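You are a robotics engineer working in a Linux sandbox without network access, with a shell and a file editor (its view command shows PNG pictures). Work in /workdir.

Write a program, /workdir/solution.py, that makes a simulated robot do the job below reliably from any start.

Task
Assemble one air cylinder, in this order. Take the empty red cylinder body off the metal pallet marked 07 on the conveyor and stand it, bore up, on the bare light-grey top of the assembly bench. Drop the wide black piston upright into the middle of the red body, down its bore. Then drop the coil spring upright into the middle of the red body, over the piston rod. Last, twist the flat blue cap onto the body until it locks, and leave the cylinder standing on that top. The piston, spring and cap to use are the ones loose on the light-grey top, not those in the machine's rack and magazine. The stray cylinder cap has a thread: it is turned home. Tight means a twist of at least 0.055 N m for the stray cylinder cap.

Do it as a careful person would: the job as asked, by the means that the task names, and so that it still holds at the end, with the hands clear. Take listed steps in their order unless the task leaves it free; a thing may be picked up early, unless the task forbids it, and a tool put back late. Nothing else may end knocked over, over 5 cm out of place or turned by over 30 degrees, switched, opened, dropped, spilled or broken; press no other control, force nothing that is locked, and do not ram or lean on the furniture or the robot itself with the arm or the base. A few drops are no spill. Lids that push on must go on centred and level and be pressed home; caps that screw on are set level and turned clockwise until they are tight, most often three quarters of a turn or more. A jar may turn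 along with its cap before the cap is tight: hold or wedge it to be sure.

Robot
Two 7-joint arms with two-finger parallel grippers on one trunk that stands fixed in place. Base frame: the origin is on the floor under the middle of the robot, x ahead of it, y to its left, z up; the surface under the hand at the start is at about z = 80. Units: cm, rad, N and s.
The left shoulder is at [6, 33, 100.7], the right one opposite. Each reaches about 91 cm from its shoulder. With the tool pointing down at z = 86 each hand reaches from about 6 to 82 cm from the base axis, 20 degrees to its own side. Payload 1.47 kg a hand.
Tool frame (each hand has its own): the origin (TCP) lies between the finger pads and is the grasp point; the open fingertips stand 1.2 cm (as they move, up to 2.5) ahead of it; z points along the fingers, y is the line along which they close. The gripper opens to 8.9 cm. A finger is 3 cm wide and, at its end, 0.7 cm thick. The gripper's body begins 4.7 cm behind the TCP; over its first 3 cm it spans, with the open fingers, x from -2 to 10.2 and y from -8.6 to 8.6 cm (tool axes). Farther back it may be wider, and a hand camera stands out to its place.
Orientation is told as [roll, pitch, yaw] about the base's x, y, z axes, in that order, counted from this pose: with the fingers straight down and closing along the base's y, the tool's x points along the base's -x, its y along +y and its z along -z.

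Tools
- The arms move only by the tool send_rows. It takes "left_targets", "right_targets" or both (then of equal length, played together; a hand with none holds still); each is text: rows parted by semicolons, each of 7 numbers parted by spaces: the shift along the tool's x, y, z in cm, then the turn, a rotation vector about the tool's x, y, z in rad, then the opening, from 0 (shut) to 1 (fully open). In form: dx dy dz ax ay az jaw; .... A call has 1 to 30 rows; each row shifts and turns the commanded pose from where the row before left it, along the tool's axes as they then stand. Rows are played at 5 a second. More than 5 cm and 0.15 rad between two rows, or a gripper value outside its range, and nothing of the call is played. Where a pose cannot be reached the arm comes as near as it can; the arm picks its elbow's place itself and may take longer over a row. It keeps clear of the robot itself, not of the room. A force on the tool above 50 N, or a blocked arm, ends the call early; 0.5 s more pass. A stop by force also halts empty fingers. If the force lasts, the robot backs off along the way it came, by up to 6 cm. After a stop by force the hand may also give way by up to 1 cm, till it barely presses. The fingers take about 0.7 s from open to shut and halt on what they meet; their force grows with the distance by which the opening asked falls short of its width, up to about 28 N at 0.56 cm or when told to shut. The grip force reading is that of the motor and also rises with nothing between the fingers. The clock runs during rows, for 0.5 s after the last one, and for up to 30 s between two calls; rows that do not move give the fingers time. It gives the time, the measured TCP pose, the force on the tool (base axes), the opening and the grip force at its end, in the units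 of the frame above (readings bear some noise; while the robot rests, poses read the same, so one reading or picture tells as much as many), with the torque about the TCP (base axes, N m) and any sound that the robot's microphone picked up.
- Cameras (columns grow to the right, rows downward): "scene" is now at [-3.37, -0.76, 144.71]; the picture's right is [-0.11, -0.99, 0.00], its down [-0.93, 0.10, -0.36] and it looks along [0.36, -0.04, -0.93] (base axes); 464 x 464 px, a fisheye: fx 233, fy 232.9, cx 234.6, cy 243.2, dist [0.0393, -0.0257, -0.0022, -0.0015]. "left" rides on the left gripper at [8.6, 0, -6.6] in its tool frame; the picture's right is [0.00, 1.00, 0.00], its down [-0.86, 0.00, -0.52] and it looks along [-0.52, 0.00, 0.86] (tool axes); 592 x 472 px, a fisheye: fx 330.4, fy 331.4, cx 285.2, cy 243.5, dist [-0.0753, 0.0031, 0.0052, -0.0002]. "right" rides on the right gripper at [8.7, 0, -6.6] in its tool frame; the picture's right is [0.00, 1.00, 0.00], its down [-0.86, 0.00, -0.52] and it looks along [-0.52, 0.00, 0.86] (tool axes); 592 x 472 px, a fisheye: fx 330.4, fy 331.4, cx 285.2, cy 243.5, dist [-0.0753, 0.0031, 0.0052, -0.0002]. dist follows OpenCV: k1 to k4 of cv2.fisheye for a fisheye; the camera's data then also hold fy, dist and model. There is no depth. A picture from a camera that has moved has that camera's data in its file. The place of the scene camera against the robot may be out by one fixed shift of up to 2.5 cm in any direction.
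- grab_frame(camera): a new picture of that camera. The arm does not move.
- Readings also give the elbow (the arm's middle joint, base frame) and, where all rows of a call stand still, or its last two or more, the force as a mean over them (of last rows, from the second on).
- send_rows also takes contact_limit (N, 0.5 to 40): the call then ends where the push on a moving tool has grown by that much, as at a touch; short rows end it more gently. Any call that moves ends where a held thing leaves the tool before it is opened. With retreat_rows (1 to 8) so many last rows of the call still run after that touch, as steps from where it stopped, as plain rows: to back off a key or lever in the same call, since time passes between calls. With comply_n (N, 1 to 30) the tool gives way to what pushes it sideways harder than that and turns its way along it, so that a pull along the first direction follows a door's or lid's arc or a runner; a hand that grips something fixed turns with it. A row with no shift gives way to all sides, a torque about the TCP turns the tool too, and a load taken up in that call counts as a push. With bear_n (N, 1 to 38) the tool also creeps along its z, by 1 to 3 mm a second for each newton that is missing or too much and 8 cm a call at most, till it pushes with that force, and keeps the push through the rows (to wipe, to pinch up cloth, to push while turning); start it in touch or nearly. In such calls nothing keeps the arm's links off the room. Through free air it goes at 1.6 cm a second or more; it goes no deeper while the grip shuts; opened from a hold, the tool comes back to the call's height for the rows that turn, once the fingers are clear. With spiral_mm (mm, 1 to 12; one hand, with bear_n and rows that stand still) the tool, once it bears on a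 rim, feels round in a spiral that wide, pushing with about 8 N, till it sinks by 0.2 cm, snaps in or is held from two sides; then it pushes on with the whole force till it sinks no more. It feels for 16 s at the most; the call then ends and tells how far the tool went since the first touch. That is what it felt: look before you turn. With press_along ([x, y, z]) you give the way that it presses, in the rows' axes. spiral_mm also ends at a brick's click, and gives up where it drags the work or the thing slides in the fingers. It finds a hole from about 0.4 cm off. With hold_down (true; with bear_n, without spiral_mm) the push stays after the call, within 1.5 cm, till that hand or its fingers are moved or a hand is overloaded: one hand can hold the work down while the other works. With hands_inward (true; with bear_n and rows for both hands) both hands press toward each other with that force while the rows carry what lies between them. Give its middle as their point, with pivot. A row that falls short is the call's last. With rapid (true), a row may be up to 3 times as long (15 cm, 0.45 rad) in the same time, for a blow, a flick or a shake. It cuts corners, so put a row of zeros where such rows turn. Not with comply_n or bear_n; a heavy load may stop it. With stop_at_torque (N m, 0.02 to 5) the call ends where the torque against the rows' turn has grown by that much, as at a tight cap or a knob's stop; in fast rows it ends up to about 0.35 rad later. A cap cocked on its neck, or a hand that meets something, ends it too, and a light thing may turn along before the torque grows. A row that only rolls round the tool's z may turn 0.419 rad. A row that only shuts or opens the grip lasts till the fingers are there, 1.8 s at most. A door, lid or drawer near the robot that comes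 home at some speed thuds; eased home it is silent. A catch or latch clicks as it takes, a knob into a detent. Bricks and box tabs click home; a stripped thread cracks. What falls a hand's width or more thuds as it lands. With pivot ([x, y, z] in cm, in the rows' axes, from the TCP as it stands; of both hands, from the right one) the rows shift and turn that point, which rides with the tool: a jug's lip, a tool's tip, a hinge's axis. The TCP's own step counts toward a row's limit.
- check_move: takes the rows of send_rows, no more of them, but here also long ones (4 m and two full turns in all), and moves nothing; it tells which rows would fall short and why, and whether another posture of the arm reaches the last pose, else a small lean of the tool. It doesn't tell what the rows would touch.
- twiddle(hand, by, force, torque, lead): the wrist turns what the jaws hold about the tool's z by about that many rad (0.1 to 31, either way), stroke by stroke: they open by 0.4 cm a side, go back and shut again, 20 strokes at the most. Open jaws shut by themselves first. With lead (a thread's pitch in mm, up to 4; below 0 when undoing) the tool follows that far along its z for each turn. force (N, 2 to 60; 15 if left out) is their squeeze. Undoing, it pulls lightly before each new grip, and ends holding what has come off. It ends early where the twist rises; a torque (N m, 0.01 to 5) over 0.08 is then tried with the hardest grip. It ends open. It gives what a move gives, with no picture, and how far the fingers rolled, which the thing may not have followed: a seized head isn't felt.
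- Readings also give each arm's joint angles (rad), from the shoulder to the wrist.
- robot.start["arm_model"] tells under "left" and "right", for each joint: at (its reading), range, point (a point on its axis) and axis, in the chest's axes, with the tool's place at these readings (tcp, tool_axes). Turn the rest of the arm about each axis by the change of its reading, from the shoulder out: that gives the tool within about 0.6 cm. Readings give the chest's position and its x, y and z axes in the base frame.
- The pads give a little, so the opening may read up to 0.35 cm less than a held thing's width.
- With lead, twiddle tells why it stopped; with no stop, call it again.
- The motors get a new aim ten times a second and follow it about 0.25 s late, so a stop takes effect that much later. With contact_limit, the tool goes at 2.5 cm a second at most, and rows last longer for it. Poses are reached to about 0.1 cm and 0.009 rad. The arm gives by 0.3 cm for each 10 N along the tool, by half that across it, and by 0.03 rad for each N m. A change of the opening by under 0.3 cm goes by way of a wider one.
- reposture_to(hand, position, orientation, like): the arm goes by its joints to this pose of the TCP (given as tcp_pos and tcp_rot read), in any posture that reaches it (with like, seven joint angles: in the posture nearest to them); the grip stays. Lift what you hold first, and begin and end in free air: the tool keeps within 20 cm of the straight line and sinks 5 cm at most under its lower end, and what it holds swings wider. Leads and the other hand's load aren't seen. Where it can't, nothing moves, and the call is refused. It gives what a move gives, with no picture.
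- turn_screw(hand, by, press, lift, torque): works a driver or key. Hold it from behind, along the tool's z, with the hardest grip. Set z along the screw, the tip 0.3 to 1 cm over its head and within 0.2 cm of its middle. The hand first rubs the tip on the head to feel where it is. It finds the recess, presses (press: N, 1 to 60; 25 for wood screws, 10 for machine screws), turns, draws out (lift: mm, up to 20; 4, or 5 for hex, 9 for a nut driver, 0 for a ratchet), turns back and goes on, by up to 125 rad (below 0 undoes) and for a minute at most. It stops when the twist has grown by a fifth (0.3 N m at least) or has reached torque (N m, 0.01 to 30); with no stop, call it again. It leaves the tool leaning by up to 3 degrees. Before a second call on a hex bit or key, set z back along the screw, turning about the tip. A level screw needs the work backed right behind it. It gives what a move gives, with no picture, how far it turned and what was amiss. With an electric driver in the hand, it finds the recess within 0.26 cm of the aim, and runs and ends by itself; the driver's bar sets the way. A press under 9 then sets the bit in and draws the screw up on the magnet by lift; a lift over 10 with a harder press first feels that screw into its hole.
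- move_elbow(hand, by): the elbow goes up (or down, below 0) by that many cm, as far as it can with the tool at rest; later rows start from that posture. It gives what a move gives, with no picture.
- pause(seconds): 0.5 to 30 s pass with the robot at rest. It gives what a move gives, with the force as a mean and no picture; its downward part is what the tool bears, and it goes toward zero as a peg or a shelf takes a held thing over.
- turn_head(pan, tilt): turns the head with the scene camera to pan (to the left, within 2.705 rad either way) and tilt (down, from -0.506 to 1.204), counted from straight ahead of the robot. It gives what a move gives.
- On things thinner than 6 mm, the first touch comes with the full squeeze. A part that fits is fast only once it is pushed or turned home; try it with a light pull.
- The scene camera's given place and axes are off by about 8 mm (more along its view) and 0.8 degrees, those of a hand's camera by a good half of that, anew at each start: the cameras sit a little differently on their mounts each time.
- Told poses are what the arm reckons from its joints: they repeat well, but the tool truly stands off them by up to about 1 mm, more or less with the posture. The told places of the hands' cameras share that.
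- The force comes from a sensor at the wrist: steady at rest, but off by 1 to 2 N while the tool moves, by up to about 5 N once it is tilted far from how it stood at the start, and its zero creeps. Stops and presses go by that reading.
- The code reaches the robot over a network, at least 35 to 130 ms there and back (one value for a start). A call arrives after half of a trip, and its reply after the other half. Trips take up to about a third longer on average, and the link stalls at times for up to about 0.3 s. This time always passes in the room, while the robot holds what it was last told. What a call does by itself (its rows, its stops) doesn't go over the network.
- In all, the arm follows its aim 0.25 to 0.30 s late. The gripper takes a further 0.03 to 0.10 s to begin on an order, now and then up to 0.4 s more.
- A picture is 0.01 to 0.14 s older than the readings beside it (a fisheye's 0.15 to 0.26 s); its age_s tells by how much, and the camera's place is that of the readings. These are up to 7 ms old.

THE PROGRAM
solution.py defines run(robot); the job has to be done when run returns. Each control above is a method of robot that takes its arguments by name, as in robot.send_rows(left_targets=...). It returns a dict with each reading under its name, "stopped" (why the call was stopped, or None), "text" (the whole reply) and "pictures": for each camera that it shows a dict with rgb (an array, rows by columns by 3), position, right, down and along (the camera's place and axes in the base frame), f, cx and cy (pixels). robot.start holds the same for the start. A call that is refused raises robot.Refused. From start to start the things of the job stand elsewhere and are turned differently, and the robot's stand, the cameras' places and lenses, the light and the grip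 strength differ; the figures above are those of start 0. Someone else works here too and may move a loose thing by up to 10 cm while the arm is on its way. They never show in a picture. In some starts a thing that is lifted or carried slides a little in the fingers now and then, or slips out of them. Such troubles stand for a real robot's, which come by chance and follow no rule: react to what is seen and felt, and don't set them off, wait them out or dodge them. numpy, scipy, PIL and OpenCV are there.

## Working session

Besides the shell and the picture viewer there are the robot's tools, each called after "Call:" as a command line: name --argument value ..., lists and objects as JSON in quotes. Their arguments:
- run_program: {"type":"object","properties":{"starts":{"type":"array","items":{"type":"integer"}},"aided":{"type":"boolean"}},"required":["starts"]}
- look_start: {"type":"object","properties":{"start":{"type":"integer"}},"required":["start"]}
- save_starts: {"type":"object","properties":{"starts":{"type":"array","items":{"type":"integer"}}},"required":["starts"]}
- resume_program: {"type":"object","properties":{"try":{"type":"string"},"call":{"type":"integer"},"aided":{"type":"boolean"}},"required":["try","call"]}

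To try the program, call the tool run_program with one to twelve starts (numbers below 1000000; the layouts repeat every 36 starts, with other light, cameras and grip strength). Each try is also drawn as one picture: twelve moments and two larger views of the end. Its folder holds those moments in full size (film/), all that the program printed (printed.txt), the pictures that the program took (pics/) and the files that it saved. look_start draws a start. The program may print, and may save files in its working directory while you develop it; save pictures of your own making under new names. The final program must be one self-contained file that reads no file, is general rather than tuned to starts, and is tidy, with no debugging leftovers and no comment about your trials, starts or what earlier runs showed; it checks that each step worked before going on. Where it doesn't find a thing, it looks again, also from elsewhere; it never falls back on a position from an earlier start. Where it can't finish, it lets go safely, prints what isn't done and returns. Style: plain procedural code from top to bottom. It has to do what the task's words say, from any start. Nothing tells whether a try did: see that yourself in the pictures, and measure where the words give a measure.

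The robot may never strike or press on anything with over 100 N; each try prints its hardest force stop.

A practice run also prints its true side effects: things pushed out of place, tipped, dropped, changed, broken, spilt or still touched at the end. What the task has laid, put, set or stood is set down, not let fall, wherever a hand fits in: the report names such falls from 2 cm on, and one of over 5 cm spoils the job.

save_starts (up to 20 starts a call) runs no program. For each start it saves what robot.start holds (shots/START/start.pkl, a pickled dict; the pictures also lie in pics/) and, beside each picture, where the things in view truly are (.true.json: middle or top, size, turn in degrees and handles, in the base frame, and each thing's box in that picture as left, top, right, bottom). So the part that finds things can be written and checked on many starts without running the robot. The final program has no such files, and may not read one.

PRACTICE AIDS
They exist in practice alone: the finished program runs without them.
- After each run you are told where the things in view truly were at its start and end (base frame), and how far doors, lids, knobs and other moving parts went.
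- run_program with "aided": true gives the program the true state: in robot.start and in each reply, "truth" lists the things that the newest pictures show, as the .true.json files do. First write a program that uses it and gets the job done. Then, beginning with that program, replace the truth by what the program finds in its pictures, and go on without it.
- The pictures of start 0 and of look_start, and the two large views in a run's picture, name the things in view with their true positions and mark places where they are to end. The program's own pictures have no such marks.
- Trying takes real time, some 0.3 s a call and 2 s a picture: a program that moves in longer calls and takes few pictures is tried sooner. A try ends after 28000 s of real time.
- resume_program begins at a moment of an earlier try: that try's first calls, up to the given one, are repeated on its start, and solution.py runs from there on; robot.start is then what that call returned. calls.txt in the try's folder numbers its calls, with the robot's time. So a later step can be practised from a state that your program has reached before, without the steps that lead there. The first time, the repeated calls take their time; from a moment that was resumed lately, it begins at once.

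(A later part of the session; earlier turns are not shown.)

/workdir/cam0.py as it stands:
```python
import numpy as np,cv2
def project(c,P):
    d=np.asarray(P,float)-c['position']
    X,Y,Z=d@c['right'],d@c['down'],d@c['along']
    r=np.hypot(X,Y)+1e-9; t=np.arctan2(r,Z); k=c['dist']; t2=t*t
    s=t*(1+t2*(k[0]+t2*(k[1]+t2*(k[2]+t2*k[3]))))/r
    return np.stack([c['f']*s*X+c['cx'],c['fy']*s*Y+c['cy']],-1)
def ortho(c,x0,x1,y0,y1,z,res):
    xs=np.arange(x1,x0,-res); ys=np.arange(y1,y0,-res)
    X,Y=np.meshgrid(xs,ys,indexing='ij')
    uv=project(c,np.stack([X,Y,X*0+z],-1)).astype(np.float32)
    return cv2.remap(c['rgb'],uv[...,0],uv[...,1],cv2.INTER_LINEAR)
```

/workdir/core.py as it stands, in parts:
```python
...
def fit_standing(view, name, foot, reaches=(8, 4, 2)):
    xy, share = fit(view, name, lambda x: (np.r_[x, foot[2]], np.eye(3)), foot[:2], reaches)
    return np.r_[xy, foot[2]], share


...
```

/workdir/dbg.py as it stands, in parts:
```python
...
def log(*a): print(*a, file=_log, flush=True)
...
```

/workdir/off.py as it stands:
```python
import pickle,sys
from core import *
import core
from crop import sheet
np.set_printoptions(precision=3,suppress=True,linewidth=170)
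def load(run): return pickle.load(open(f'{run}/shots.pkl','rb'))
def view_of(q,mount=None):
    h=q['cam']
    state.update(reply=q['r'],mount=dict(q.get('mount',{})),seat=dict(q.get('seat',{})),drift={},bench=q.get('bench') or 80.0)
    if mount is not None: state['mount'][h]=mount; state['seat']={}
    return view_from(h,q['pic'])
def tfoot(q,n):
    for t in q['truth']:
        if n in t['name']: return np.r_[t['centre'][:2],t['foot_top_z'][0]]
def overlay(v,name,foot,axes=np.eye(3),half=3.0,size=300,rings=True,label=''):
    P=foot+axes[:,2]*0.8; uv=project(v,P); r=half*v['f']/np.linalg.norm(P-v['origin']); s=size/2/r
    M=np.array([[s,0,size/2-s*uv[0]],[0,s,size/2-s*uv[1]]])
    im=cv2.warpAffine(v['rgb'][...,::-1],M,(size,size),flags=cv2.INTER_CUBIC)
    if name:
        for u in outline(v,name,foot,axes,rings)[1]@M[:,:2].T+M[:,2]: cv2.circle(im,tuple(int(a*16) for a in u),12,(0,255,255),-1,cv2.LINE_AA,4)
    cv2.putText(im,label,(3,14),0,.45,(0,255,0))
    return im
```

Call:
run_program --starts '[15,18]' --aided true

```text
start 15: the program ran to its end; ended at 132 s after 88 calls; force stops 0; side effects: none; picture: runs/015_start15/film.png
truly, at the start (base frame, cm): wide-bore cylinder body middle [64.8, 36.5, 98.1], turned -78.0 degrees; bench top top [36.5, -37.3, 80.0], turned -90.0 degrees; wide piston middle [52.9, -7.2, 81.0], turned -65.0 degrees; coil spring middle [30.0, 23.0, 80.7], turned -173.0 degrees; stray cylinder cap middle [48.5, -2.3, 80.4], turned -90.0 degrees
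truly, at the end (base frame, cm): wide-bore cylinder body middle [41.6, 7.8, 81.2], turned -78.0 degrees; bench top top [36.5, -37.3, 80.0], turned -90.0 degrees; wide piston middle [52.9, -7.2, 81.0], turned -65.0 degrees; coil spring middle [30.0, 23.0, 80.7], turned -173.0 degrees; stray cylinder cap middle [48.5, -2.3, 80.4], turned -90.0 degrees; right plug front thumb screw middle [63.4, -18.8, 86.0], turned to 0.0 degrees (shut 0.0, open 270.0); right signal plug middle [65.7, -18.8, 85.1], turned -90.0 degrees; right signal cable middle [69.1, -16.1, 86.2]; right plug rear thumb screw middle [68.0, -18.8, 86.0], turned to 0.0 degrees (shut 0.0, open 270.0); left signal plug middle [65.7, 16.7, 85.1], turned -90.0 degrees; gauge lever middle [60.6, -47.3, 94.0], turned to -0.0 degrees (shut 0.0, open 55.0); gauge zero key middle [66.0, -51.7, 96.1], slid to -0.0 (shut 0.0, open 0.3)
truly, parts that move: gauge lever turns from 0 (shut) to 55 (open) degrees: -0 at the start, -0 to -0 on the way, -0 at the end; left plug front thumb screw turns from 0 (shut) to 270 (open) degrees: 0 at the start, 0 to 0 on the way, 0 at the end; left plug rear thumb screw turns from 0 (shut) to 270 (open) degrees: 0 at the start, 0 to 0 on the way, 0 at the end; right plug front thumb screw turns from 0 (shut) to 270 (open) degrees: 0 at the start, 0 to 0 on the way, 0 at the end; right plug rear thumb screw turns from 0 (shut) to 270 (open) degrees: 0 at the start, 0 to 0 on the way, 0 at the end; spring shuttle slides from 0 (shut) to 76 (open) mm: 0 at the start, 0 to 0 on the way, 0 at the end; stopper pin slides from 0 (shut) to 17 (open) mm: 0 at the start, 0 to 0 on the way, 0 at the end; left clamp knob turns from 0 (shut) to 90 (open) degrees: 0 at the start, 0 to 0 on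 the way, 0 at the end
drop_in: stopped in row 1 (left hand): the force on the tool changed by as much as was asked; the commanded pose now lies on the row's line, as far along as the tool got
drop_in: stopped in row 1 (left hand): the force on the tool changed by as much as was asked; the commanded pose now lies on the row's line, as far along as the tool got
drop_in: stopped in row 1 (left hand): the force on the tool changed by as much as was asked; the commanded pose now lies on the row's line, as far along as the tool got
drop_in: the piston is not to be seen on the bench top
NOT DONE

start 18: the program ran to its end; ended at 325 s after 240 calls; force stops 0; side effects: none; picture: runs/015_start18/film.png
truly, at the start (base frame, cm): wide-bore cylinder body middle [64.7, 36.5, 98.1], turned -78.0 degrees; bench top top [36.5, -37.3, 80.0], turned -90.0 degrees; wide piston middle [51.5, 22.5, 81.0], turned -35.0 degrees; coil spring middle [54.4, 4.9, 80.7], turned 124.0 degrees; stray cylinder cap middle [48.5, -2.3, 80.4], turned -90.0 degrees
truly, at the end (base frame, cm): wide-bore cylinder body middle [44.8, 8.2, 81.2], turned -163.0 degrees; bench top top [36.5, -37.3, 80.0], turned -90.0 degrees; wide piston middle [44.8, 8.2, 81.3], turned 116.0 degrees; stray cylinder cap middle [44.8, 8.2, 82.5], turned -1.0 degrees; gauge lever middle [60.7, -47.2, 94.0], turned to -0.0 degrees (shut 0.0, open 55.0); right plug front thumb screw middle [63.4, -18.8, 86.0], turned to 0.0 degrees (shut 0.0, open 270.0); gauge zero key middle [66.0, -51.7, 96.1], slid to -0.0 (shut 0.0, open 0.3); right signal plug middle [65.7, -18.8, 85.1], turned -90.0 degrees; right signal cable middle [69.1, -16.1, 86.2]; right plug rear thumb screw middle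 [68.0, -18.8, 86.0], turned to 0.0 degrees (shut 0.0, open 270.0)
truly, parts that move: gauge lever turns from 0 (shut) to 55 (open) degrees: -0 at the start, -0 to -0 on the way, -0 at the end; right plug front thumb screw turns from 0 (shut) to 270 (open) degrees: 0 at the start, 0 to 0 on the way, 0 at the end; left plug front thumb screw turns from 0 (shut) to 270 (open) degrees: 0 at the start, 0 to 0 on the way, 0 at the end; left plug rear thumb screw turns from 0 (shut) to 270 (open) degrees: 0 at the start, 0 to 0 on the way, 0 at the end; right plug rear thumb screw turns from 0 (shut) to 270 (open) degrees: 0 at the start, 0 to 0 on the way, 0 at the end; spring shuttle slides from 0 (shut) to 76 (open) mm: 0 at the start, 0 to 0 on the way, 0 at the end; right clamp knob turns from 0 (shut) to 90 (open) degrees: 0 at the start, 0 to 0 on the way, 0 at the end; left clamp knob turns from 0 (shut) to 90 (open) degrees: 0 at the start, 0 to 0 on the way, 0 at the end
stand_body: stopped in row 3 (left hand): the held thing left the tool; the commanded pose is now the measured one
stand_body: the body did not meet the bench
drop_in: the piston did not enter the bore
drop_in: the piston did not enter the bore
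done
```

```bash
cd /workdir && cat > lg.sh <<'EOF'
# lg.sh run [from to]  : compact log
grep -v -E '^  #[0-9]+ [0-9.]+ (send|repo)' runs/$1/log.txt | cut -c1-150 | sed 's/  */ /g' | uniq | awk '{printf "%s%s", $0, (/pic [0-9]/ ? " " : "\n")}'
EOF
sh lg.sh 015_start18 | head -150; grep -B3 -A1 -m1 'TROUBLE' runs/015_start15/log.txt | cut -c1-200
```

```text
 #4 pic 0 prepare  #10 pic 1 prepare  #12 pic 2 tune_camera  #14 pic 3 tune_camera  #16 pic 4 tune_camera  #18 pic 5 tune_camera  #20 pic 6 tune_camera calibrated 0.23317350395829395 [ 0.193 0.336 0.161 -0.001 -0.015 -0.014]
 #25 pic 7 take_from_pallet body seen [64.757 36.614 99.348] [64.77 36.636 96.479] 0.9217877094972067
 #27 pic 8 take_from_pallet body seen [64.761 36.448 99.235] [64.739 36.466 96.675] 0.935374149659864
 in hand body [0.12 0.04 2.19] tilt 0 [64.7, 36.5, 100.1]
 in hand body [-10.84 1.14 15.16] tilt 64 [41.4, 14.9, 84.6]
 in hand body [-16.29 -0.29 13.74] tilt 0 [32.2, 14.3, 81.2]
TROUBLE stopped in row 3 (left hand): the held thing left the tool; the commanded pose is now the measured one
 in hand body [-16.38 -0.17 13.81] tilt 0 [32.2, 14.3, 81.2]
 #37 pic 9 survey  #39 pic 10 inspect inspect body 1.0 [32.167 14.268 79.954] 0.9393939393939394
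grip 2.4000000000000004 0.0
 #41 pic 11 pick over body [32.167 14.271 79.954] 0.9310344827586207
floor -0.006058989643335622
 #46 pic 12 pick around body [32.132 14.229 79.948] 0.8525073746312685
 #48 pic 13 pick shut body [32.033 14.139 79.948] 0.8111111111111111
 in hand body [ 0.07 -0.01 2.07] tilt 1 [32.1, 14.3, 84.3]
 in hand body [0.11 0.05 2.1 ] tilt 1 [34.0, 8.0, 85.7]
 #51 pic 14 stand_body  in hand body [ 0.88 -0.17 6.64] tilt 0 [45.1, 10.4, 81.2]
 in hand body [ 0.87 -0.17 6.64] tilt 0 [45.1, 10.4, 81.2]
 in hand body [ 0.83 -0.17 4.61] tilt 0 [45.1, 10.4, 81.2]
TROUBLE the body did not meet the bench
 in hand body [ 0.82 -0.16 4.61] tilt 0 [45.1, 10.4, 81.2]
 #59 pic 15 survey  #61 pic 16 inspect inspect body 1.0 [45.067 10.428 79.954] 0.9391891891891891
grip 2.2 0.0
 #63 pic 17 pick over body [45.044 10.395 79.954] 0.9312714776632303
floor 0.010168885456380394
 #68 pic 18 pick around body [45.022 10.371 79.964] 0.8100890207715133
 #70 pic 19 pick shut body [44.994 10.359 79.964] 0.8597785977859779
 in hand body [0.06 0.05 2.05] tilt 0 [45.0, 10.4, 84.4]
 in hand body [ 0.06 -0. 1.99] tilt 0 [34.1, 8.0, 85.7]
 #73 pic 20 stand_body  in hand body [0.02 0.02 2.09] tilt 0 [44.4, 8.5, 85.6]
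 in hand body [ 0.04 -0.03 2.09] tilt 0 [44.5, 8.5, 82.2]
 in hand body [0.07 0.04 2.1 ] tilt 0 [44.5, 8.4, 81.2]
 #81 pic 21 inspect inspect body 1.0 [44.538 8.416 79.954] 0.9362416107382551
 #83 pic 22 survey  #85 pic 23 inspect inspect piston 0.9162348376496805 [51.459 22.486 79.954] 1.0
grip 0.4 -0.8
 #88 pic 24 pick over piston [51.488 22.543 79.954] 0.9574468085106383
floor 0.06115051478516875
 #93 pic 25 pick around piston [51.275 22.497 80.015] 0.8793103448275862
 #95 pic 26 pick shut piston [51.238 22.316 80.015] 0.0
 in hand piston [-0.89 -0.1 2.66] tilt 0 [51.5, 22.6, 84.2]
 in hand piston [-0.8 -0.05 2.61] tilt 0 [46.3, 13.2, 84.1]
 #98 pic 27 hover held piston d [ 5.099 0.04 -5.441] tilt 1.612 share 0.21
body [44.487 8.517 79.954] 0.9364161849710982
 in hand piston [-0.81 -0.08 2.68] tilt 0 [44.6, 8.8, 83.9]
 in hand piston [-0.74 -0.03 2.63] tilt 0 [44.4, 8.8, 83.6]
 in hand piston [-0.77 -0.1 2.66] tilt 0 [44.5, 8.8, 83.5]
depth 2.5320168864218573
TROUBLE the piston did not enter the bore
 in hand piston [-0.77 -0.1 2.66] tilt 0 [44.5, 8.8, 83.5]
 in hand piston [-0.75 -0.03 2.69] tilt 0 [44.4, 8.8, 84.0]
 in hand piston [-0.82 -0.11 2.67] tilt 0 [51.4, 22.6, 84.1]
 in hand piston [-0.8 -0.02 2.64] tilt 0 [51.1, 22.7, 82.0]
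 in hand piston [-0.83 -0.06 2.6 ] tilt 0 [51.2, 22.7, 81.1]
 #112 pic 28 survey  #114 pic 29 inspect inspect piston 0.7706576956120965 [51.16 22.655 79.954] 1.0
grip 0.4 -0.8
 #117 pic 30 pick over piston [51.149 22.709 79.954] 0.9782608695652174
floor 0.005906609576598498
 #122 pic 31 pick around piston [51.138 22.756 79.96 ] 0.9454545454545454
 #124 pic 32 pick shut piston [51.127 22.874 79.96 ] 1.0
 in hand piston [-1. -0.12 2.66] tilt 0 [51.3, 22.7, 84.2]
 in hand piston [-0.9 -0.09 2.62] tilt 0 [46.4, 12.9, 84.2]
 #127 pic 33 hover held piston d [-0.092 -0.006 0.133] tilt 0.041 share 1.0
body [44.518 8.547 79.954] 0.9262536873156342
 in hand piston [-0.87 -0.11 2.67] tilt 0 [44.7, 8.4, 84.0]
 in hand piston [-0.85 -0.12 2.62] tilt 0 [44.6, 8.4, 83.7]
 in hand piston [-0.87 -0.09 2.62] tilt 0 [44.7, 8.5, 83.7]
 in hand piston [-0.91 -0.08 2.68] tilt 1 [44.7, 8.5, 83.7]
 in hand piston [-0.91 -0.07 2.68] tilt 1 [44.7, 8.5, 83.5]
depth 2.470390659294395
TROUBLE the piston did not enter the bore
 in hand piston [-0.9 -0.07 2.68] tilt 1 [44.7, 8.5, 83.5]
 in hand piston [-0.9 -0.11 2.62] tilt 1 [44.7, 8.5, 84.2]
 in hand piston [-0.87 -0.06 2.63] tilt 1 [51.2, 22.8, 84.2]
 in hand piston [-0.86 -0.13 2.66] tilt 1 [51.3, 22.8, 82.0]
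 in hand piston [-0.96 -0.12 2.61] tilt 0 [51.4, 22.8, 81.1]
 #143 pic 34 survey  #145 pic 35 inspect inspect piston 0.8071320176859795 [51.303 22.829 79.954] 1.0
grip 0.4 -0.8
 #148 pic 36 pick over piston [51.296 22.803 79.954] 1.0
floor 2.791397174917165e-05
 #153 pic 37 pick around piston [51.289 22.92 79.954] 0.8448275862068966
 #155 pic 38 pick shut piston [51.339 22.971 79.954] 0.6666666666666666
 in hand piston [-0.86 -0.08 2.62] tilt 1 [51.3, 22.9, 84.2]
 in hand piston [-0.73 -0.05 2.61] tilt 1 [46.3, 12.8, 84.2]
 #158 pic 39 hover held piston d [-0.174 0.086 0.393] tilt 0.135 share 0.89
body [44.53 8.51 79.954] 0.9380530973451328
 in hand piston [-0.78 -0.11 2.59] tilt 1 [44.6, 8.5, 84.0]
 in hand piston [-0.81 -0.07 2.63] tilt 0 [44.6, 8.4, 83.7]
 in hand piston [-0.77 -0.07 2.61] tilt 0 [44.6, 8.5, 83.7]
 in hand piston [-0.78 -0.09 2.6 ] tilt 1 [44.5, 8.4, 83.7]
 in hand piston [-0.74 -0.04 2.6 ] tilt 1 [44.5, 8.5, 83.7]
 in hand piston [-0.79 -0.04 2.67] tilt 2 [44.6, 8.5, 83.6]
 in hand piston [-0.73 -0.07 2.65] tilt 2 [44.6, 8.4, 82.3]
depth 1.2792175062943727
 CHANGED piston ([44.6, 8.4, 82.3], 2) ([44.4, 8.5, 81.3], 0)
 #169 pic 40 inspect inspect body 1.0 [44.356 8.507 79.954] 0.9494949494949495
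 #171 pic 41 survey  #173 pic 42 survey  #175 pic 43 survey  #177 pic 44 survey  #179 pic 45 survey  #181 pic 46 inspect inspect spring 0.4961981019869229 [54.394 4.946 79.954] 0.9117647058823529
grip 1.6 0.7
 #183 pic 47 pick over spring [54.376 4.928 79.954] 0.9772727272727273
floor -0.09855308699933119
 #188 pic 48 pick around spring [54.295 4.995 79.856] 0.9636363636363636
 #190 pic 49 pick shut spring [54.163 4.993 79.856] 0.8275862068965517
 in hand spring [ 0.77 -0.06 2.34] tilt 0 [54.4, 4.9, 83.9]
 in hand spring [ 0.71 -0.05 2.42] tilt 0 [46.2, 13.0, 83.8]
 #193 pic 50 hover held spring d [-0.153 0.002 0.245] tilt 0.1 share 0.94
body [44.355 8.578 79.954] 0.713903743315508
 in hand spring [ 0.69 -0.06 2.34] tilt 0 [44.4, 8.5, 83.9]
 in hand spring [ 0.73 -0.13 2.38] tilt 0 [44.5, 8.5, 83.5]
 in hand spring [ 0.75 -0.09 2.4 ] tilt 1 [44.4, 8.5, 83.5]
 in hand spring [ 0.78 -0.07 2.41] tilt 1 [44.4, 8.5, 82.5]
depth 1.6899354083441835
 CHANGED spring ([44.4, 8.5, 82.5], 1) ([44.4, 8.5, 81.5], 0)
 #201 pic 51 inspect inspect body 1.0 [44.331 8.506 79.954] 0.7364864864864865
 #203 pic 52 survey  #205 pic 53 inspect inspect cap 1.0 [48.479 -2.24 79.954] 0.9886363636363636
grip 0.0 0.0
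 #208 pic 54 pick over cap [48.432 -2.189 79.954] 1.0
floor -0.10221158717101275
 #213 pic 55 pick around cap [48.507 -2.099 79.852] 0.8446601941747572
 #215 pic 56 pick shut cap [48.532 -1.977 79.852] 0.7972972972972973
 in hand cap [-0.09 -0.16 2.33] tilt 0 [48.5, -2.2, 83.5]
 in hand cap [ 0.05 -0. 2.39] tilt 0 [40.9, 11.8, 83.4]
 #218 pic 57 hover held cap d [-0.085 0.002 0.116] tilt 0.002 share 1.0
body [44.325 8.492 79.954] 0.6807387862796834
 in hand cap [-0.06 0.04 2.3 ] tilt 0 [44.3, 8.6, 83.5]
 in hand cap [0.01 0.1 2.29] tilt 0 [44.4, 8.5, 83.3]
 in hand cap [-0. 0.12 2.38] tilt 1 [44.3, 8.5, 83.2]
 in hand cap [0. 0.06 2.35] tilt 1 [44.3, 8.5, 82.6]
depth 2.165870793318817
 in hand cap [0.03 0.08 2.38] tilt 1 [44.4, 8.4, 82.5]
depth 2.095418240412016
 in hand cap [-0.01 -0.09 2.3 ] tilt 0 [44.5, 8.5, 82.5]
 #225 pic 58 close_body  CHANGED body ([44.5, 8.5, 81.2], 0) ([44.3, 8.5, 82.1], 0)
 CHANGED piston ([44.5, 8.5, 81.3], 0) ([44.4, 8.6, 82.2], 0)
 CHANGED spring ([44.5, 8.5, 81.5], 0) ([44.4, 8.6, 82.3], 0)
 in hand cap [ 0.03 -0.02 2.26] tilt 0 [44.3, 8.5, 83.4]
 #227 pic 59 close_body  CHANGED body ([44.3, 8.5, 82.1], 0) ([44.3, 8.5, 81.3], 0)
 CHANGED piston ([44.4, 8.6, 82.2], 0) ([44.4, 8.5, 81.4], 0)
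 CHANGED spring ([44.4, 8.6, 82.3], 0) ([44.4, 8.5, 81.5], 0)
 in hand cap [ 0. -0.01 2.34] tilt 0 [44.3, 8.5, 82.5]
 #232 pic 60 tighten cap on [44.261 8.56 82.054] 1.0
top 2.863333868870015
 CHANGED body ([44.4, 8.5, 81.2], 0) ([44.8, 8.2, 81.2], 0)
 CHANGED piston ([44.4, 8.5, 81.3], 0) ([44.8, 8.2, 81.3], 0)
 CHANGED spring ([44.4, 8.5, 81.5], 0) ([44.8, 8.2, 81.4], 0)
 CHANGED cap ([44.4, 8.5, 82.5], 0) ([44.8, 8.2, 82.5], 0)
 #239 pic 61 tighten over piston [52.877 -7.137 80.016] 0.9583333333333334
  #55 83.2 send l [53.17, -6.51, 86.03] [0.003, -0.004, 1.201] F [-0.4, 0.1, -0.1] T [-0.01, -0.06, -0.01] g 2.55 0.1 
  #56 84.6 send l [53.22, -6.49, 85.34] [0.002, -0.004, 1.201] F [-0.2, 1.0, 1.0] T [-0.09, -0.06, 0.01] g 2.55 0.0 stopped in row 1 (left hand): TOUCH
TROUBLE stopped in row 1 (left hand): the force on the tool changed by as much as was asked; the commanded pose now lies on the row's line, as far along as the tool got
  #57 85.5 send l [53.22, -6.5, 85.34] [0.002, -0.004, 1.201] F [0.2, 1.0, 1.0] T [-0.09, -0.01, 0.01] g 2.6 0.1 
```

```bash
cd /workdir && cat crop.py | head -20; cat > o1.py <<'EOF'
from off import *
exec(open('find.py').read())
S=load('runs/015_start18'); ims=[]
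for i,n in [(24,'piston'),(25,'piston'),(26,'piston'),(30,'piston'),(31,'piston'),(32,'piston'),(46,'spring'),(48,'spring'),(49,'spring'),(50,'spring')]:
    v=view_of(S[i]); t=tfoot(S[i],n); f,sh=fit_standing(v,n,t,(4,2)); print(i,t,f,round(sh,2),round(v['bias'],2))
    ims.append(overlay(v,n,f,half=2.4,size=280,label=str(i)))
S=load('runs/015_start15')
for i in range(len(S)):
    if S[i]['tag'] in('inspect','pick') and 12<i<19:
        v=view_of(S[i]); t=tfoot(S[i],'piston'); ims.append(overlay(v,'piston',t,half=5,size=280,label=str(i)+S[i]['tag']))
ims+= [ims[0]*0]*5
cv2.imwrite('v/a.png',np.vstack([np.hstack(ims[k:k+5]) for k in (0,5,10)]))
EOF
python3 o1.py; grep -E '^grip' runs/015_start15/log.txt
```

```text
import sys,cv2,pickle,numpy as np
from cam0 import project
def crop(q,P,half,size=360):
    c=q['pic']; uv=project(c,P); r=half*c['f']/np.linalg.norm(np.array(P)-c['position'])
    s=size/2/r
    M=np.array([[s,0,size/2-s*uv[0]],[0,s,size/2-s*uv[1]]])
    im=cv2.warpAffine(c['rgb'][...,::-1],M,(size,size),flags=cv2.INTER_CUBIC)
    return im,M
def sheet(ims,cols,out):
    ims=list(ims)
    while len(ims)%cols: ims.append(ims[0]*0)
    cv2.imwrite(out,np.vstack([np.hstack(ims[i:i+cols]) for i in range(0,len(ims),cols)]))
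24 [51.5 22.5 80. ] [51.458 22.531 80.   ] 0.96 0.32
25 [51.5 22.5 80. ] [51.287 22.502 80.   ] 0.88 0.81
26 [51.5 22.5 80. ] [51.392 22.695 80.   ] 0.89 0.03
30 [51.2 22.7 80. ] [51.119 22.697 80.   ] 0.98 0.33
31 [51.2 22.7 80. ] [51.104 22.741 80.   ] 0.93 0.51
32 [51.2 22.7 80. ] [51.099 22.87  80.   ] 0.8 0.02
46 [54.4  4.9 80. ] [54.394  4.946 80.   ] 0.91 0.4
48 [54.4  4.9 80. ] [54.294  4.873 80.   ] 0.93 0.96
49 [54.3  4.9 80. ] [54.193  4.877 80.   ] 0.86 1.1
50 [46.3 12.9 83.1] [46.149 12.916 83.1  ] 0.96 1.1
grip 1.2000000000000002 0.7
grip 1.2000000000000002 0.7
grip 1.2000000000000002 0.7
```

View /workdir/v/a.png

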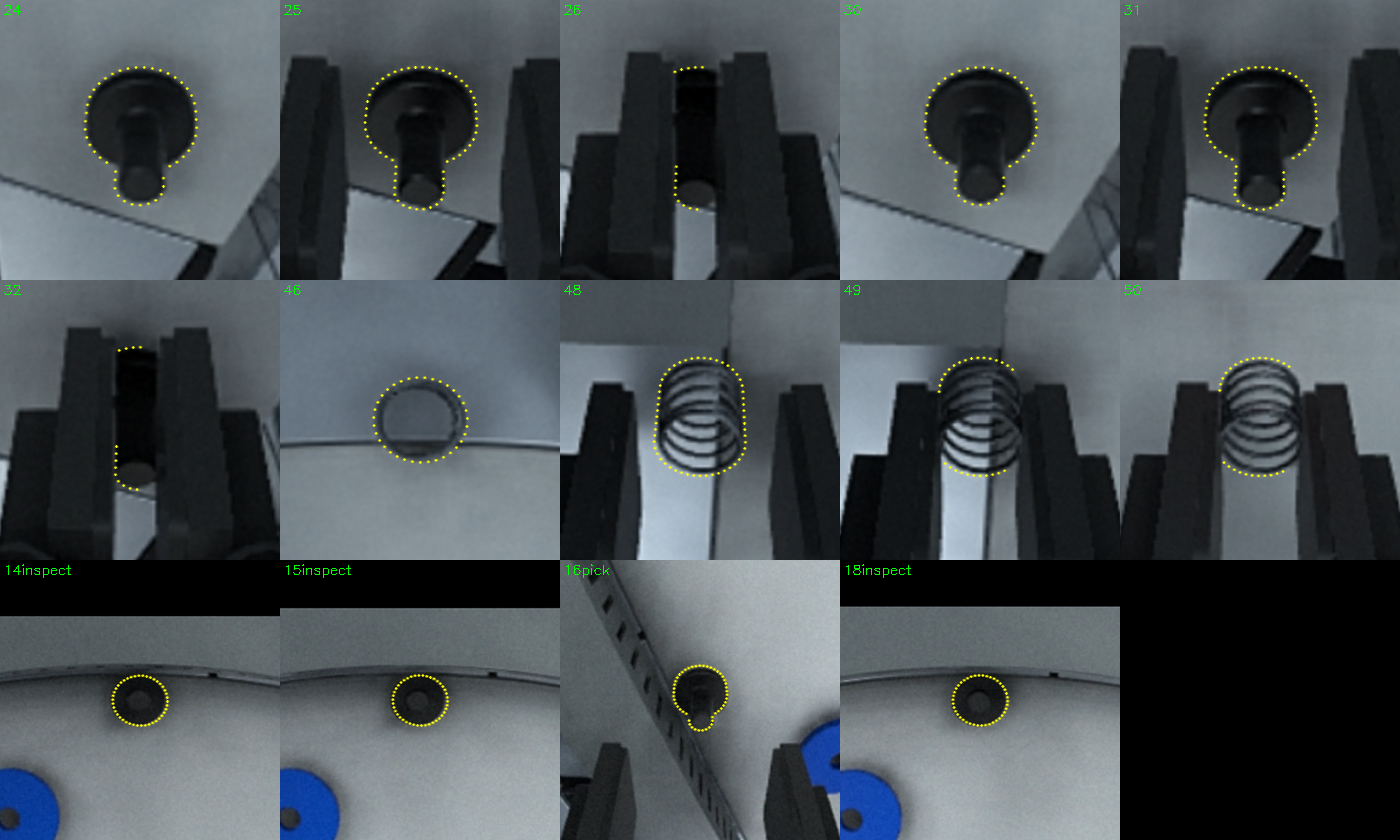

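```bash
cd /workdir; ls; wc -l core.py find.py main.py dbg.py; cat core.py
```

```text
__pycache__
build.sh
calx.py
calx2.py
cam0.py
core.py
crop.py
dbg.py
det0.py
det1.py
find.py
fit0.py
helix.py
kin.py
lg.sh
lib0.py
main.py
mont.py
o1.py
off.py
pics
runs
shots
solution.py
start0
t1.py
t2.py
t3.py
t4.py
t5.py
t6.py
t7.py
t8.py
tab.py
up.py
v
x21.npy
  257 core.py
  107 find.py
  342 main.py
   51 dbg.py
  757 total
import numpy as np
import cv2
from scipy.ndimage import gaussian_filter1d, gaussian_gradient_magnitude, label, map_coordinates
from scipy.optimize import least_squares
from scipy.spatial.transform import Rotation

UP = np.array([0.0, 0.0, 1.0])
DOWNWARD = np.diag([-1.0, 1.0, -1.0])
FULL_GAP = 8.88
CELL = 0.1
CAMERA = np.array([8.6, 0.0, -6.6])
HEIGHT = {"body": 2.47, "piston": 1.0, "spring": 1.4, "cap": 0.8}
SIDE = {"left": 1, "right": -1}
SOLIDS = {
    "body": [(1.99, 0.0, 2.47)],
    "piston": [(0.975, 0.0, 0.45), (0.39, 0.45, 2.05)],
    "spring": [(0.75, 0.0, 1.4)],
    "cap": [(2.0, 0.43, 0.8)],
}
RINGS = {
    "body": [(1.225, 2.43, 1), (1.07, 2.43, -1), (1.73, 2.47, -1)],
}
GRIP = {
    "body": {"width": 4.0, "open": 5.6, "tips": 0.9, "offsets": (0.0,)},
    "piston": {"width": 0.77, "open": 2.6, "tips": 1.25, "offsets": (0.7, 0.0, -0.8)},
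    "spring": {"width": 1.48, "open": 2.4, "tips": 0.7, "offsets": (0.7, 0.0, -0.8)},
    "cap": {"width": 4.0, "open": 5.0, "tips": 0.47, "offsets": (0.0,)},
}
state = {}


def need(condition, otherwise):
    if not condition:
        raise RuntimeError(otherwise)


def turn(axis, angle):
    return Rotation.from_rotvec(np.asarray(axis, float) * angle).as_matrix()


def facing(yaw, lean=0.0):
    """Tool axes with the fingers down, leaning toward the camera's side by lean."""
    return turn(UP, yaw) @ DOWNWARD @ turn([0, 1, 0], lean)


def tip_reach(gap):
    return np.sqrt(5.5 ** 2 - (gap / 2 - 0.9) ** 2) - 2.97


def reading(hand, name):
    return state["reply"][hand + "_" + name]


def tool(hand):
    axes = Rotation.from_euler("xyz", reading(hand, "tcp_rot")).as_matrix() @ DOWNWARD
    return np.array(reading(hand, "tcp_pos")) + state["drift"].get(hand, 0.0), axes


def play(hand, rows, **options):
    for first in range(0, len(rows), 30):
        text = "; ".join(" ".join("%.5f" % v for v in row) for row in rows[first:first + 30])
        state["reply"] = state["robot"].send_rows(**{hand + "_targets": text}, **options)
        if state["reply"]["stopped"]:
            return state["reply"]["stopped"]
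    return None


def move(hand, place=None, axes=None, gap=None, step=4.0, rest=0, **options):
    start, begin = tool(hand)
    shift = np.zeros(3) if place is None else place - start
    spin = np.zeros(3) if axes is None else Rotation.from_matrix(begin.T @ axes).as_rotvec()
    if gap is not None:
        state["jaw"][hand] = gap / FULL_GAP
    jaw = state["jaw"][hand]
    count = int(max(1, np.ceil(np.linalg.norm(shift) / step), np.ceil(np.linalg.norm(spin) / 0.14)))
    rows = [[*((begin @ turn(spin, i / count)).T @ shift / count), *(spin / count), jaw] for i in range(count)]
    return play(hand, rows + [[0] * 6 + [jaw]] * rest, **options)


def shift(hand, by, **options):
    return move(hand, tool(hand)[0] + by, **options)


def set_posture(hand, place, axes, like):
    angles = Rotation.from_matrix(axes @ DOWNWARD).as_euler("xyz")
    state["reply"] = state["robot"].reposture_to(
        hand=hand, position=[float(v) for v in place], orientation=[float(v) for v in angles], like=like)


def settle(hand, point, target):
    """Bring a point that rides with the tool onto the target: by a shift, and what is left by a slight tilt."""
    for attempt in range(4):
        place, axes = tool(hand)
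        miss = target - (place + axes @ point)
        if np.hypot(*miss[:2]) < 0.03 and abs(miss[2]) < 0.07:
            break
        if np.abs(miss).max() > 0.07:
            shift(hand, miss)
        else:
            move(hand, axes=turn(np.cross(-UP, miss) / point[2], 1) @ axes)


def told_axes(picture):
    u, _, vt = np.linalg.svd(np.stack([picture["right"], picture["down"], picture["along"]], 1))
    return u @ vt


def mounted(picture, error):
    told = told_axes(picture)
    return dict(picture, origin=picture["position"] + told @ error[:3], axes=told @ turn(error[3:], 1))


def project(view, points):
    local = (np.asarray(points) - view["origin"]) @ view["axes"]
    radius = np.hypot(local[..., 0], local[..., 1]) + 1e-9
    angle = np.arctan2(radius, local[..., 2])
    scale = angle * np.polyval([*view["dist"][::-1], 1.0], angle ** 2) / radius
    return local[..., :2] * scale[..., None] * [view["f"], view["fy"]] + [view["cx"], view["cy"]]


def view_from(hand, picture):
    view = mounted(picture, state["mount"].get(hand, np.zeros(6)))
    view["tool"], view["gap"] = tool(hand), reading(hand, "finger_gap")
    if hand in state["seat"]:
        seat, seat_axes = state["seat"][hand]
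        axes = told_axes(picture) @ seat_axes.T
        view["tool"] = picture["position"] - axes @ seat, axes
        state["drift"][hand] = view["tool"][0] - reading(hand, "tcp_pos")
    view["free"] = unhidden(view)
    return view


def look(hand):
    return view_from(hand, state["robot"].grab_frame(camera=hand)["pictures"][hand])


def unhidden(view):
    """Mask of the pixels that show neither the gripper nor the lens's rim."""
    rows, columns = view["rgb"].shape[:2]
    mask = np.zeros((rows, columns), np.uint8)
    cv2.circle(mask, (int(view["cx"]), int(view["cy"])), int(view["f"] * 0.97), 1, -1)
    place, axes = view["tool"]
    half, tip = view["gap"] / 2, tip_reach(view["gap"])
    boxes = [(1.55, half - 0.05, half + 0.8, tip + 0.05, -4), (1.5, half, half + 1.4, tip - 1.1, -4),
             (1.8, half, half + 2.0, tip - 3.4, -4.7), (1.8, half, half + 5.0, tip - 4.4, -4.7), (2.6, 0, 5.5, -4.2, -5)]
    for side in (-1, 1):
        for x, y0, y1, z0, z1 in boxes:
            corners = np.array([[a, side * b, c] for a in (-x, x) for b in (y0, y1) for c in (z0, z1)])
            hull = cv2.convexHull(project(view, place + corners @ axes.T).round().astype(np.int32))
            cv2.fillConvexPoly(mask, hull, 0)
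    return cv2.erode(mask, np.ones((5, 5), np.uint8)) > 0


def likeness(view, name):
    """Picture, in linear light, that is higher on a part than around it."""
    if name not in view:
        light = (view["rgb"].astype(np.float32) / 255) ** 2.2
        light /= np.median(light[view["free"]])
        weights = {"body": [1, -1, 0], "cap": [-1, 0, 0]}.get(name, [-1 / 3] * 3)
        view[name] = light @ np.array(weights, np.float32)
    return view[name]


def outline(view, name, foot, axes, rings):
    """Points of a part's visible edges: in its own axes, in the picture, with normals that point off the part."""
    angles = np.linspace(0, 2 * np.pi, 72, endpoint=False)
    pieces = [(r, z0, z1, 1) for r, z0, z1 in SOLIDS[name]]
    if rings:
        pieces += [(r, z, z, sign) for r, z, sign in RINGS.get(name, [])]
    loops = []
    for r, z0, z1, sign in pieces:
        own = np.vstack([np.c_[r * np.cos(angles), r * np.sin(angles), np.full(72, z)] for z in (z0, z1)])
        pixels = project(view, foot + own @ axes.T)
        order = cv2.convexHull(pixels.astype(np.float32), returnPoints=False)[:, 0]
        order = np.r_[order, order[0]]
        way = np.r_[0, np.cumsum(np.linalg.norm(np.diff(pixels[order], axis=0), axis=1))]
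        at = np.linspace(0, way[-1], max(20, int(way[-1] / 3)), endpoint=False)
        table = np.c_[own, pixels][order]
        here, ahead, behind = (np.stack([np.interp((at + d) % way[-1], way, column) for column in table.T], 1)
                               for d in (0, 1.5, -1.5))
        normal = sign * (ahead - behind)[:, [4, 3]] * [1, -1]
        loops.append(np.c_[here, normal / np.linalg.norm(normal, axis=1)[:, None]])
    solids = [loop[:, 3:5].astype(np.float32) for loop in loops[:len(SOLIDS[name])]]
    for i in range(len(solids)):
        for other in solids[:i] + solids[i + 1:]:
            loops[i] = loops[i][[cv2.pointPolygonTest(other, (u, v), True) < -1.5 for u, v in loops[i][:, 3:5]]]
    points = np.vstack(loops)
    seen = map_coordinates(view["free"].astype(np.uint8), points[:, [4, 3]].T, order=0) > 0
    return points[seen, :3], points[seen, 3:5], points[seen, 5:]


def edges(view, name, foot, axes, reach, rings):
    """Measured edges near the expected ones: own points, normals, place along the normal, number looked for."""
    own, pixels, normal = outline(view, name, foot, axes, rings)
    picture = likeness(view, name)
    steps = np.arange(-reach - 2, reach + 2.01, 0.25)
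    profile = 0
    for aside in (-1, 0, 1):
        spots = pixels[:, None] + steps[:, None] * normal[:, None] + aside * (normal[:, ::-1] * [-1, 1])[:, None]
        profile = profile + map_coordinates(picture, [spots[..., 1], spots[..., 0]], order=1, mode="nearest") / 3
    fall = -4 * gaussian_filter1d(profile, 3, axis=1, order=1, mode="nearest")
    peak = (fall[:, 8:-8] >= fall[:, 7:-9]) & (fall[:, 8:-8] >= fall[:, 9:-7])
    strength = fall[:, 8:-8] * peak
    if name == "spring":
        strength = (strength > 0.45 * strength.max(1, keepdims=True, initial=0)) * np.arange(1, peak.shape[1] + 1)
    best, each = np.argmax(strength, 1) + 8, np.arange(len(own))
    before, top, after = (fall[each, best + d] for d in (-1, 0, 1))
    offset = steps[best] + 0.125 * np.clip((before - after) / np.minimum(before - 2 * top + after, -1e-6), -1, 1)
    good = peak[each, best - 8] & (top > 0.012)
    return own[good], normal[good], ((pixels * normal).sum(1) + offset)[good], len(own)


def fit(view, name, pose_of, guess, reaches=(8, 4, 2), rings=True, stiffness=0.1):
    """Fit the numbers of pose_of to a part's edges. Returns them and the share of the outline that agrees."""
    numbers = np.r_[guess, 0.0]
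    share = 0.0
    for reach in reaches:
        own, normal, found, sought = edges(view, name, *pose_of(numbers[:-1]), reach, rings and reach < 5)
        if len(own) < 8:
            return numbers[:-1], 0.0

        def misses(x):
            foot, axes = pose_of(x[:-1])
            return (project(view, foot + own @ axes.T) * normal).sum(1) - found - x[-1]

        numbers = least_squares(lambda x: np.r_[misses(x), stiffness * (x[:-1] - guess), 4 * x[-1]], numbers,
                                loss="cauchy", f_scale=max(0.4, reach / 5)).x
        share = (np.abs(misses(numbers)) < 0.9).sum() / sought
    view["bias"] = numbers[-1]
    return numbers[:-1], share


def fit_standing(view, name, foot, reaches=(8, 4, 2)):
    xy, share = fit(view, name, lambda x: (np.r_[x, foot[2]], np.eye(3)), foot[:2], reaches)
    return np.r_[xy, foot[2]], share


def calibrate(hand, views, name, foot):
    """Find how the hand's camera sits on its mount from several views of one standing part."""
    seen = []
    for view in views:
        place = fit(view, name, lambda x: (x, np.eye(3)), foot, (25, 12, 4, 2), stiffness=1.0)[0]
        seen.append(edges(view, name, place, np.eye(3), 2, True))

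    def misses(x):
        return [(project(mounted(v, x[:6]), own + np.r_[x[6:8], foot[2]]) * normal).sum(1) - found - x[8]
                for v, (own, normal, found, _) in zip(views, seen)]

    x = np.r_[np.zeros(6), foot[:2], 0.0]
    for loss in ("linear", "cauchy"):
        x = least_squares(lambda x: np.r_[np.concatenate(misses(x)), x[:3], 60 * x[3:6]], x, loss=loss, f_scale=0.5).x
    state["mount"][hand] = x[:6]
    terms = np.vstack([np.c_[v["tool"][1], np.eye(3)[:, :2]] for v in views])
    seat = np.linalg.lstsq(terms, np.concatenate([v["position"] - v["tool"][0] for v in views]), rcond=None)[0]
    seat_axes = Rotation.from_matrix([v["tool"][1].T @ told_axes(v) for v in views]).mean().as_matrix()
    state["seat"][hand] = seat[:3], seat_axes
    return max(np.median(np.abs(m)) for m in misses(x))
```

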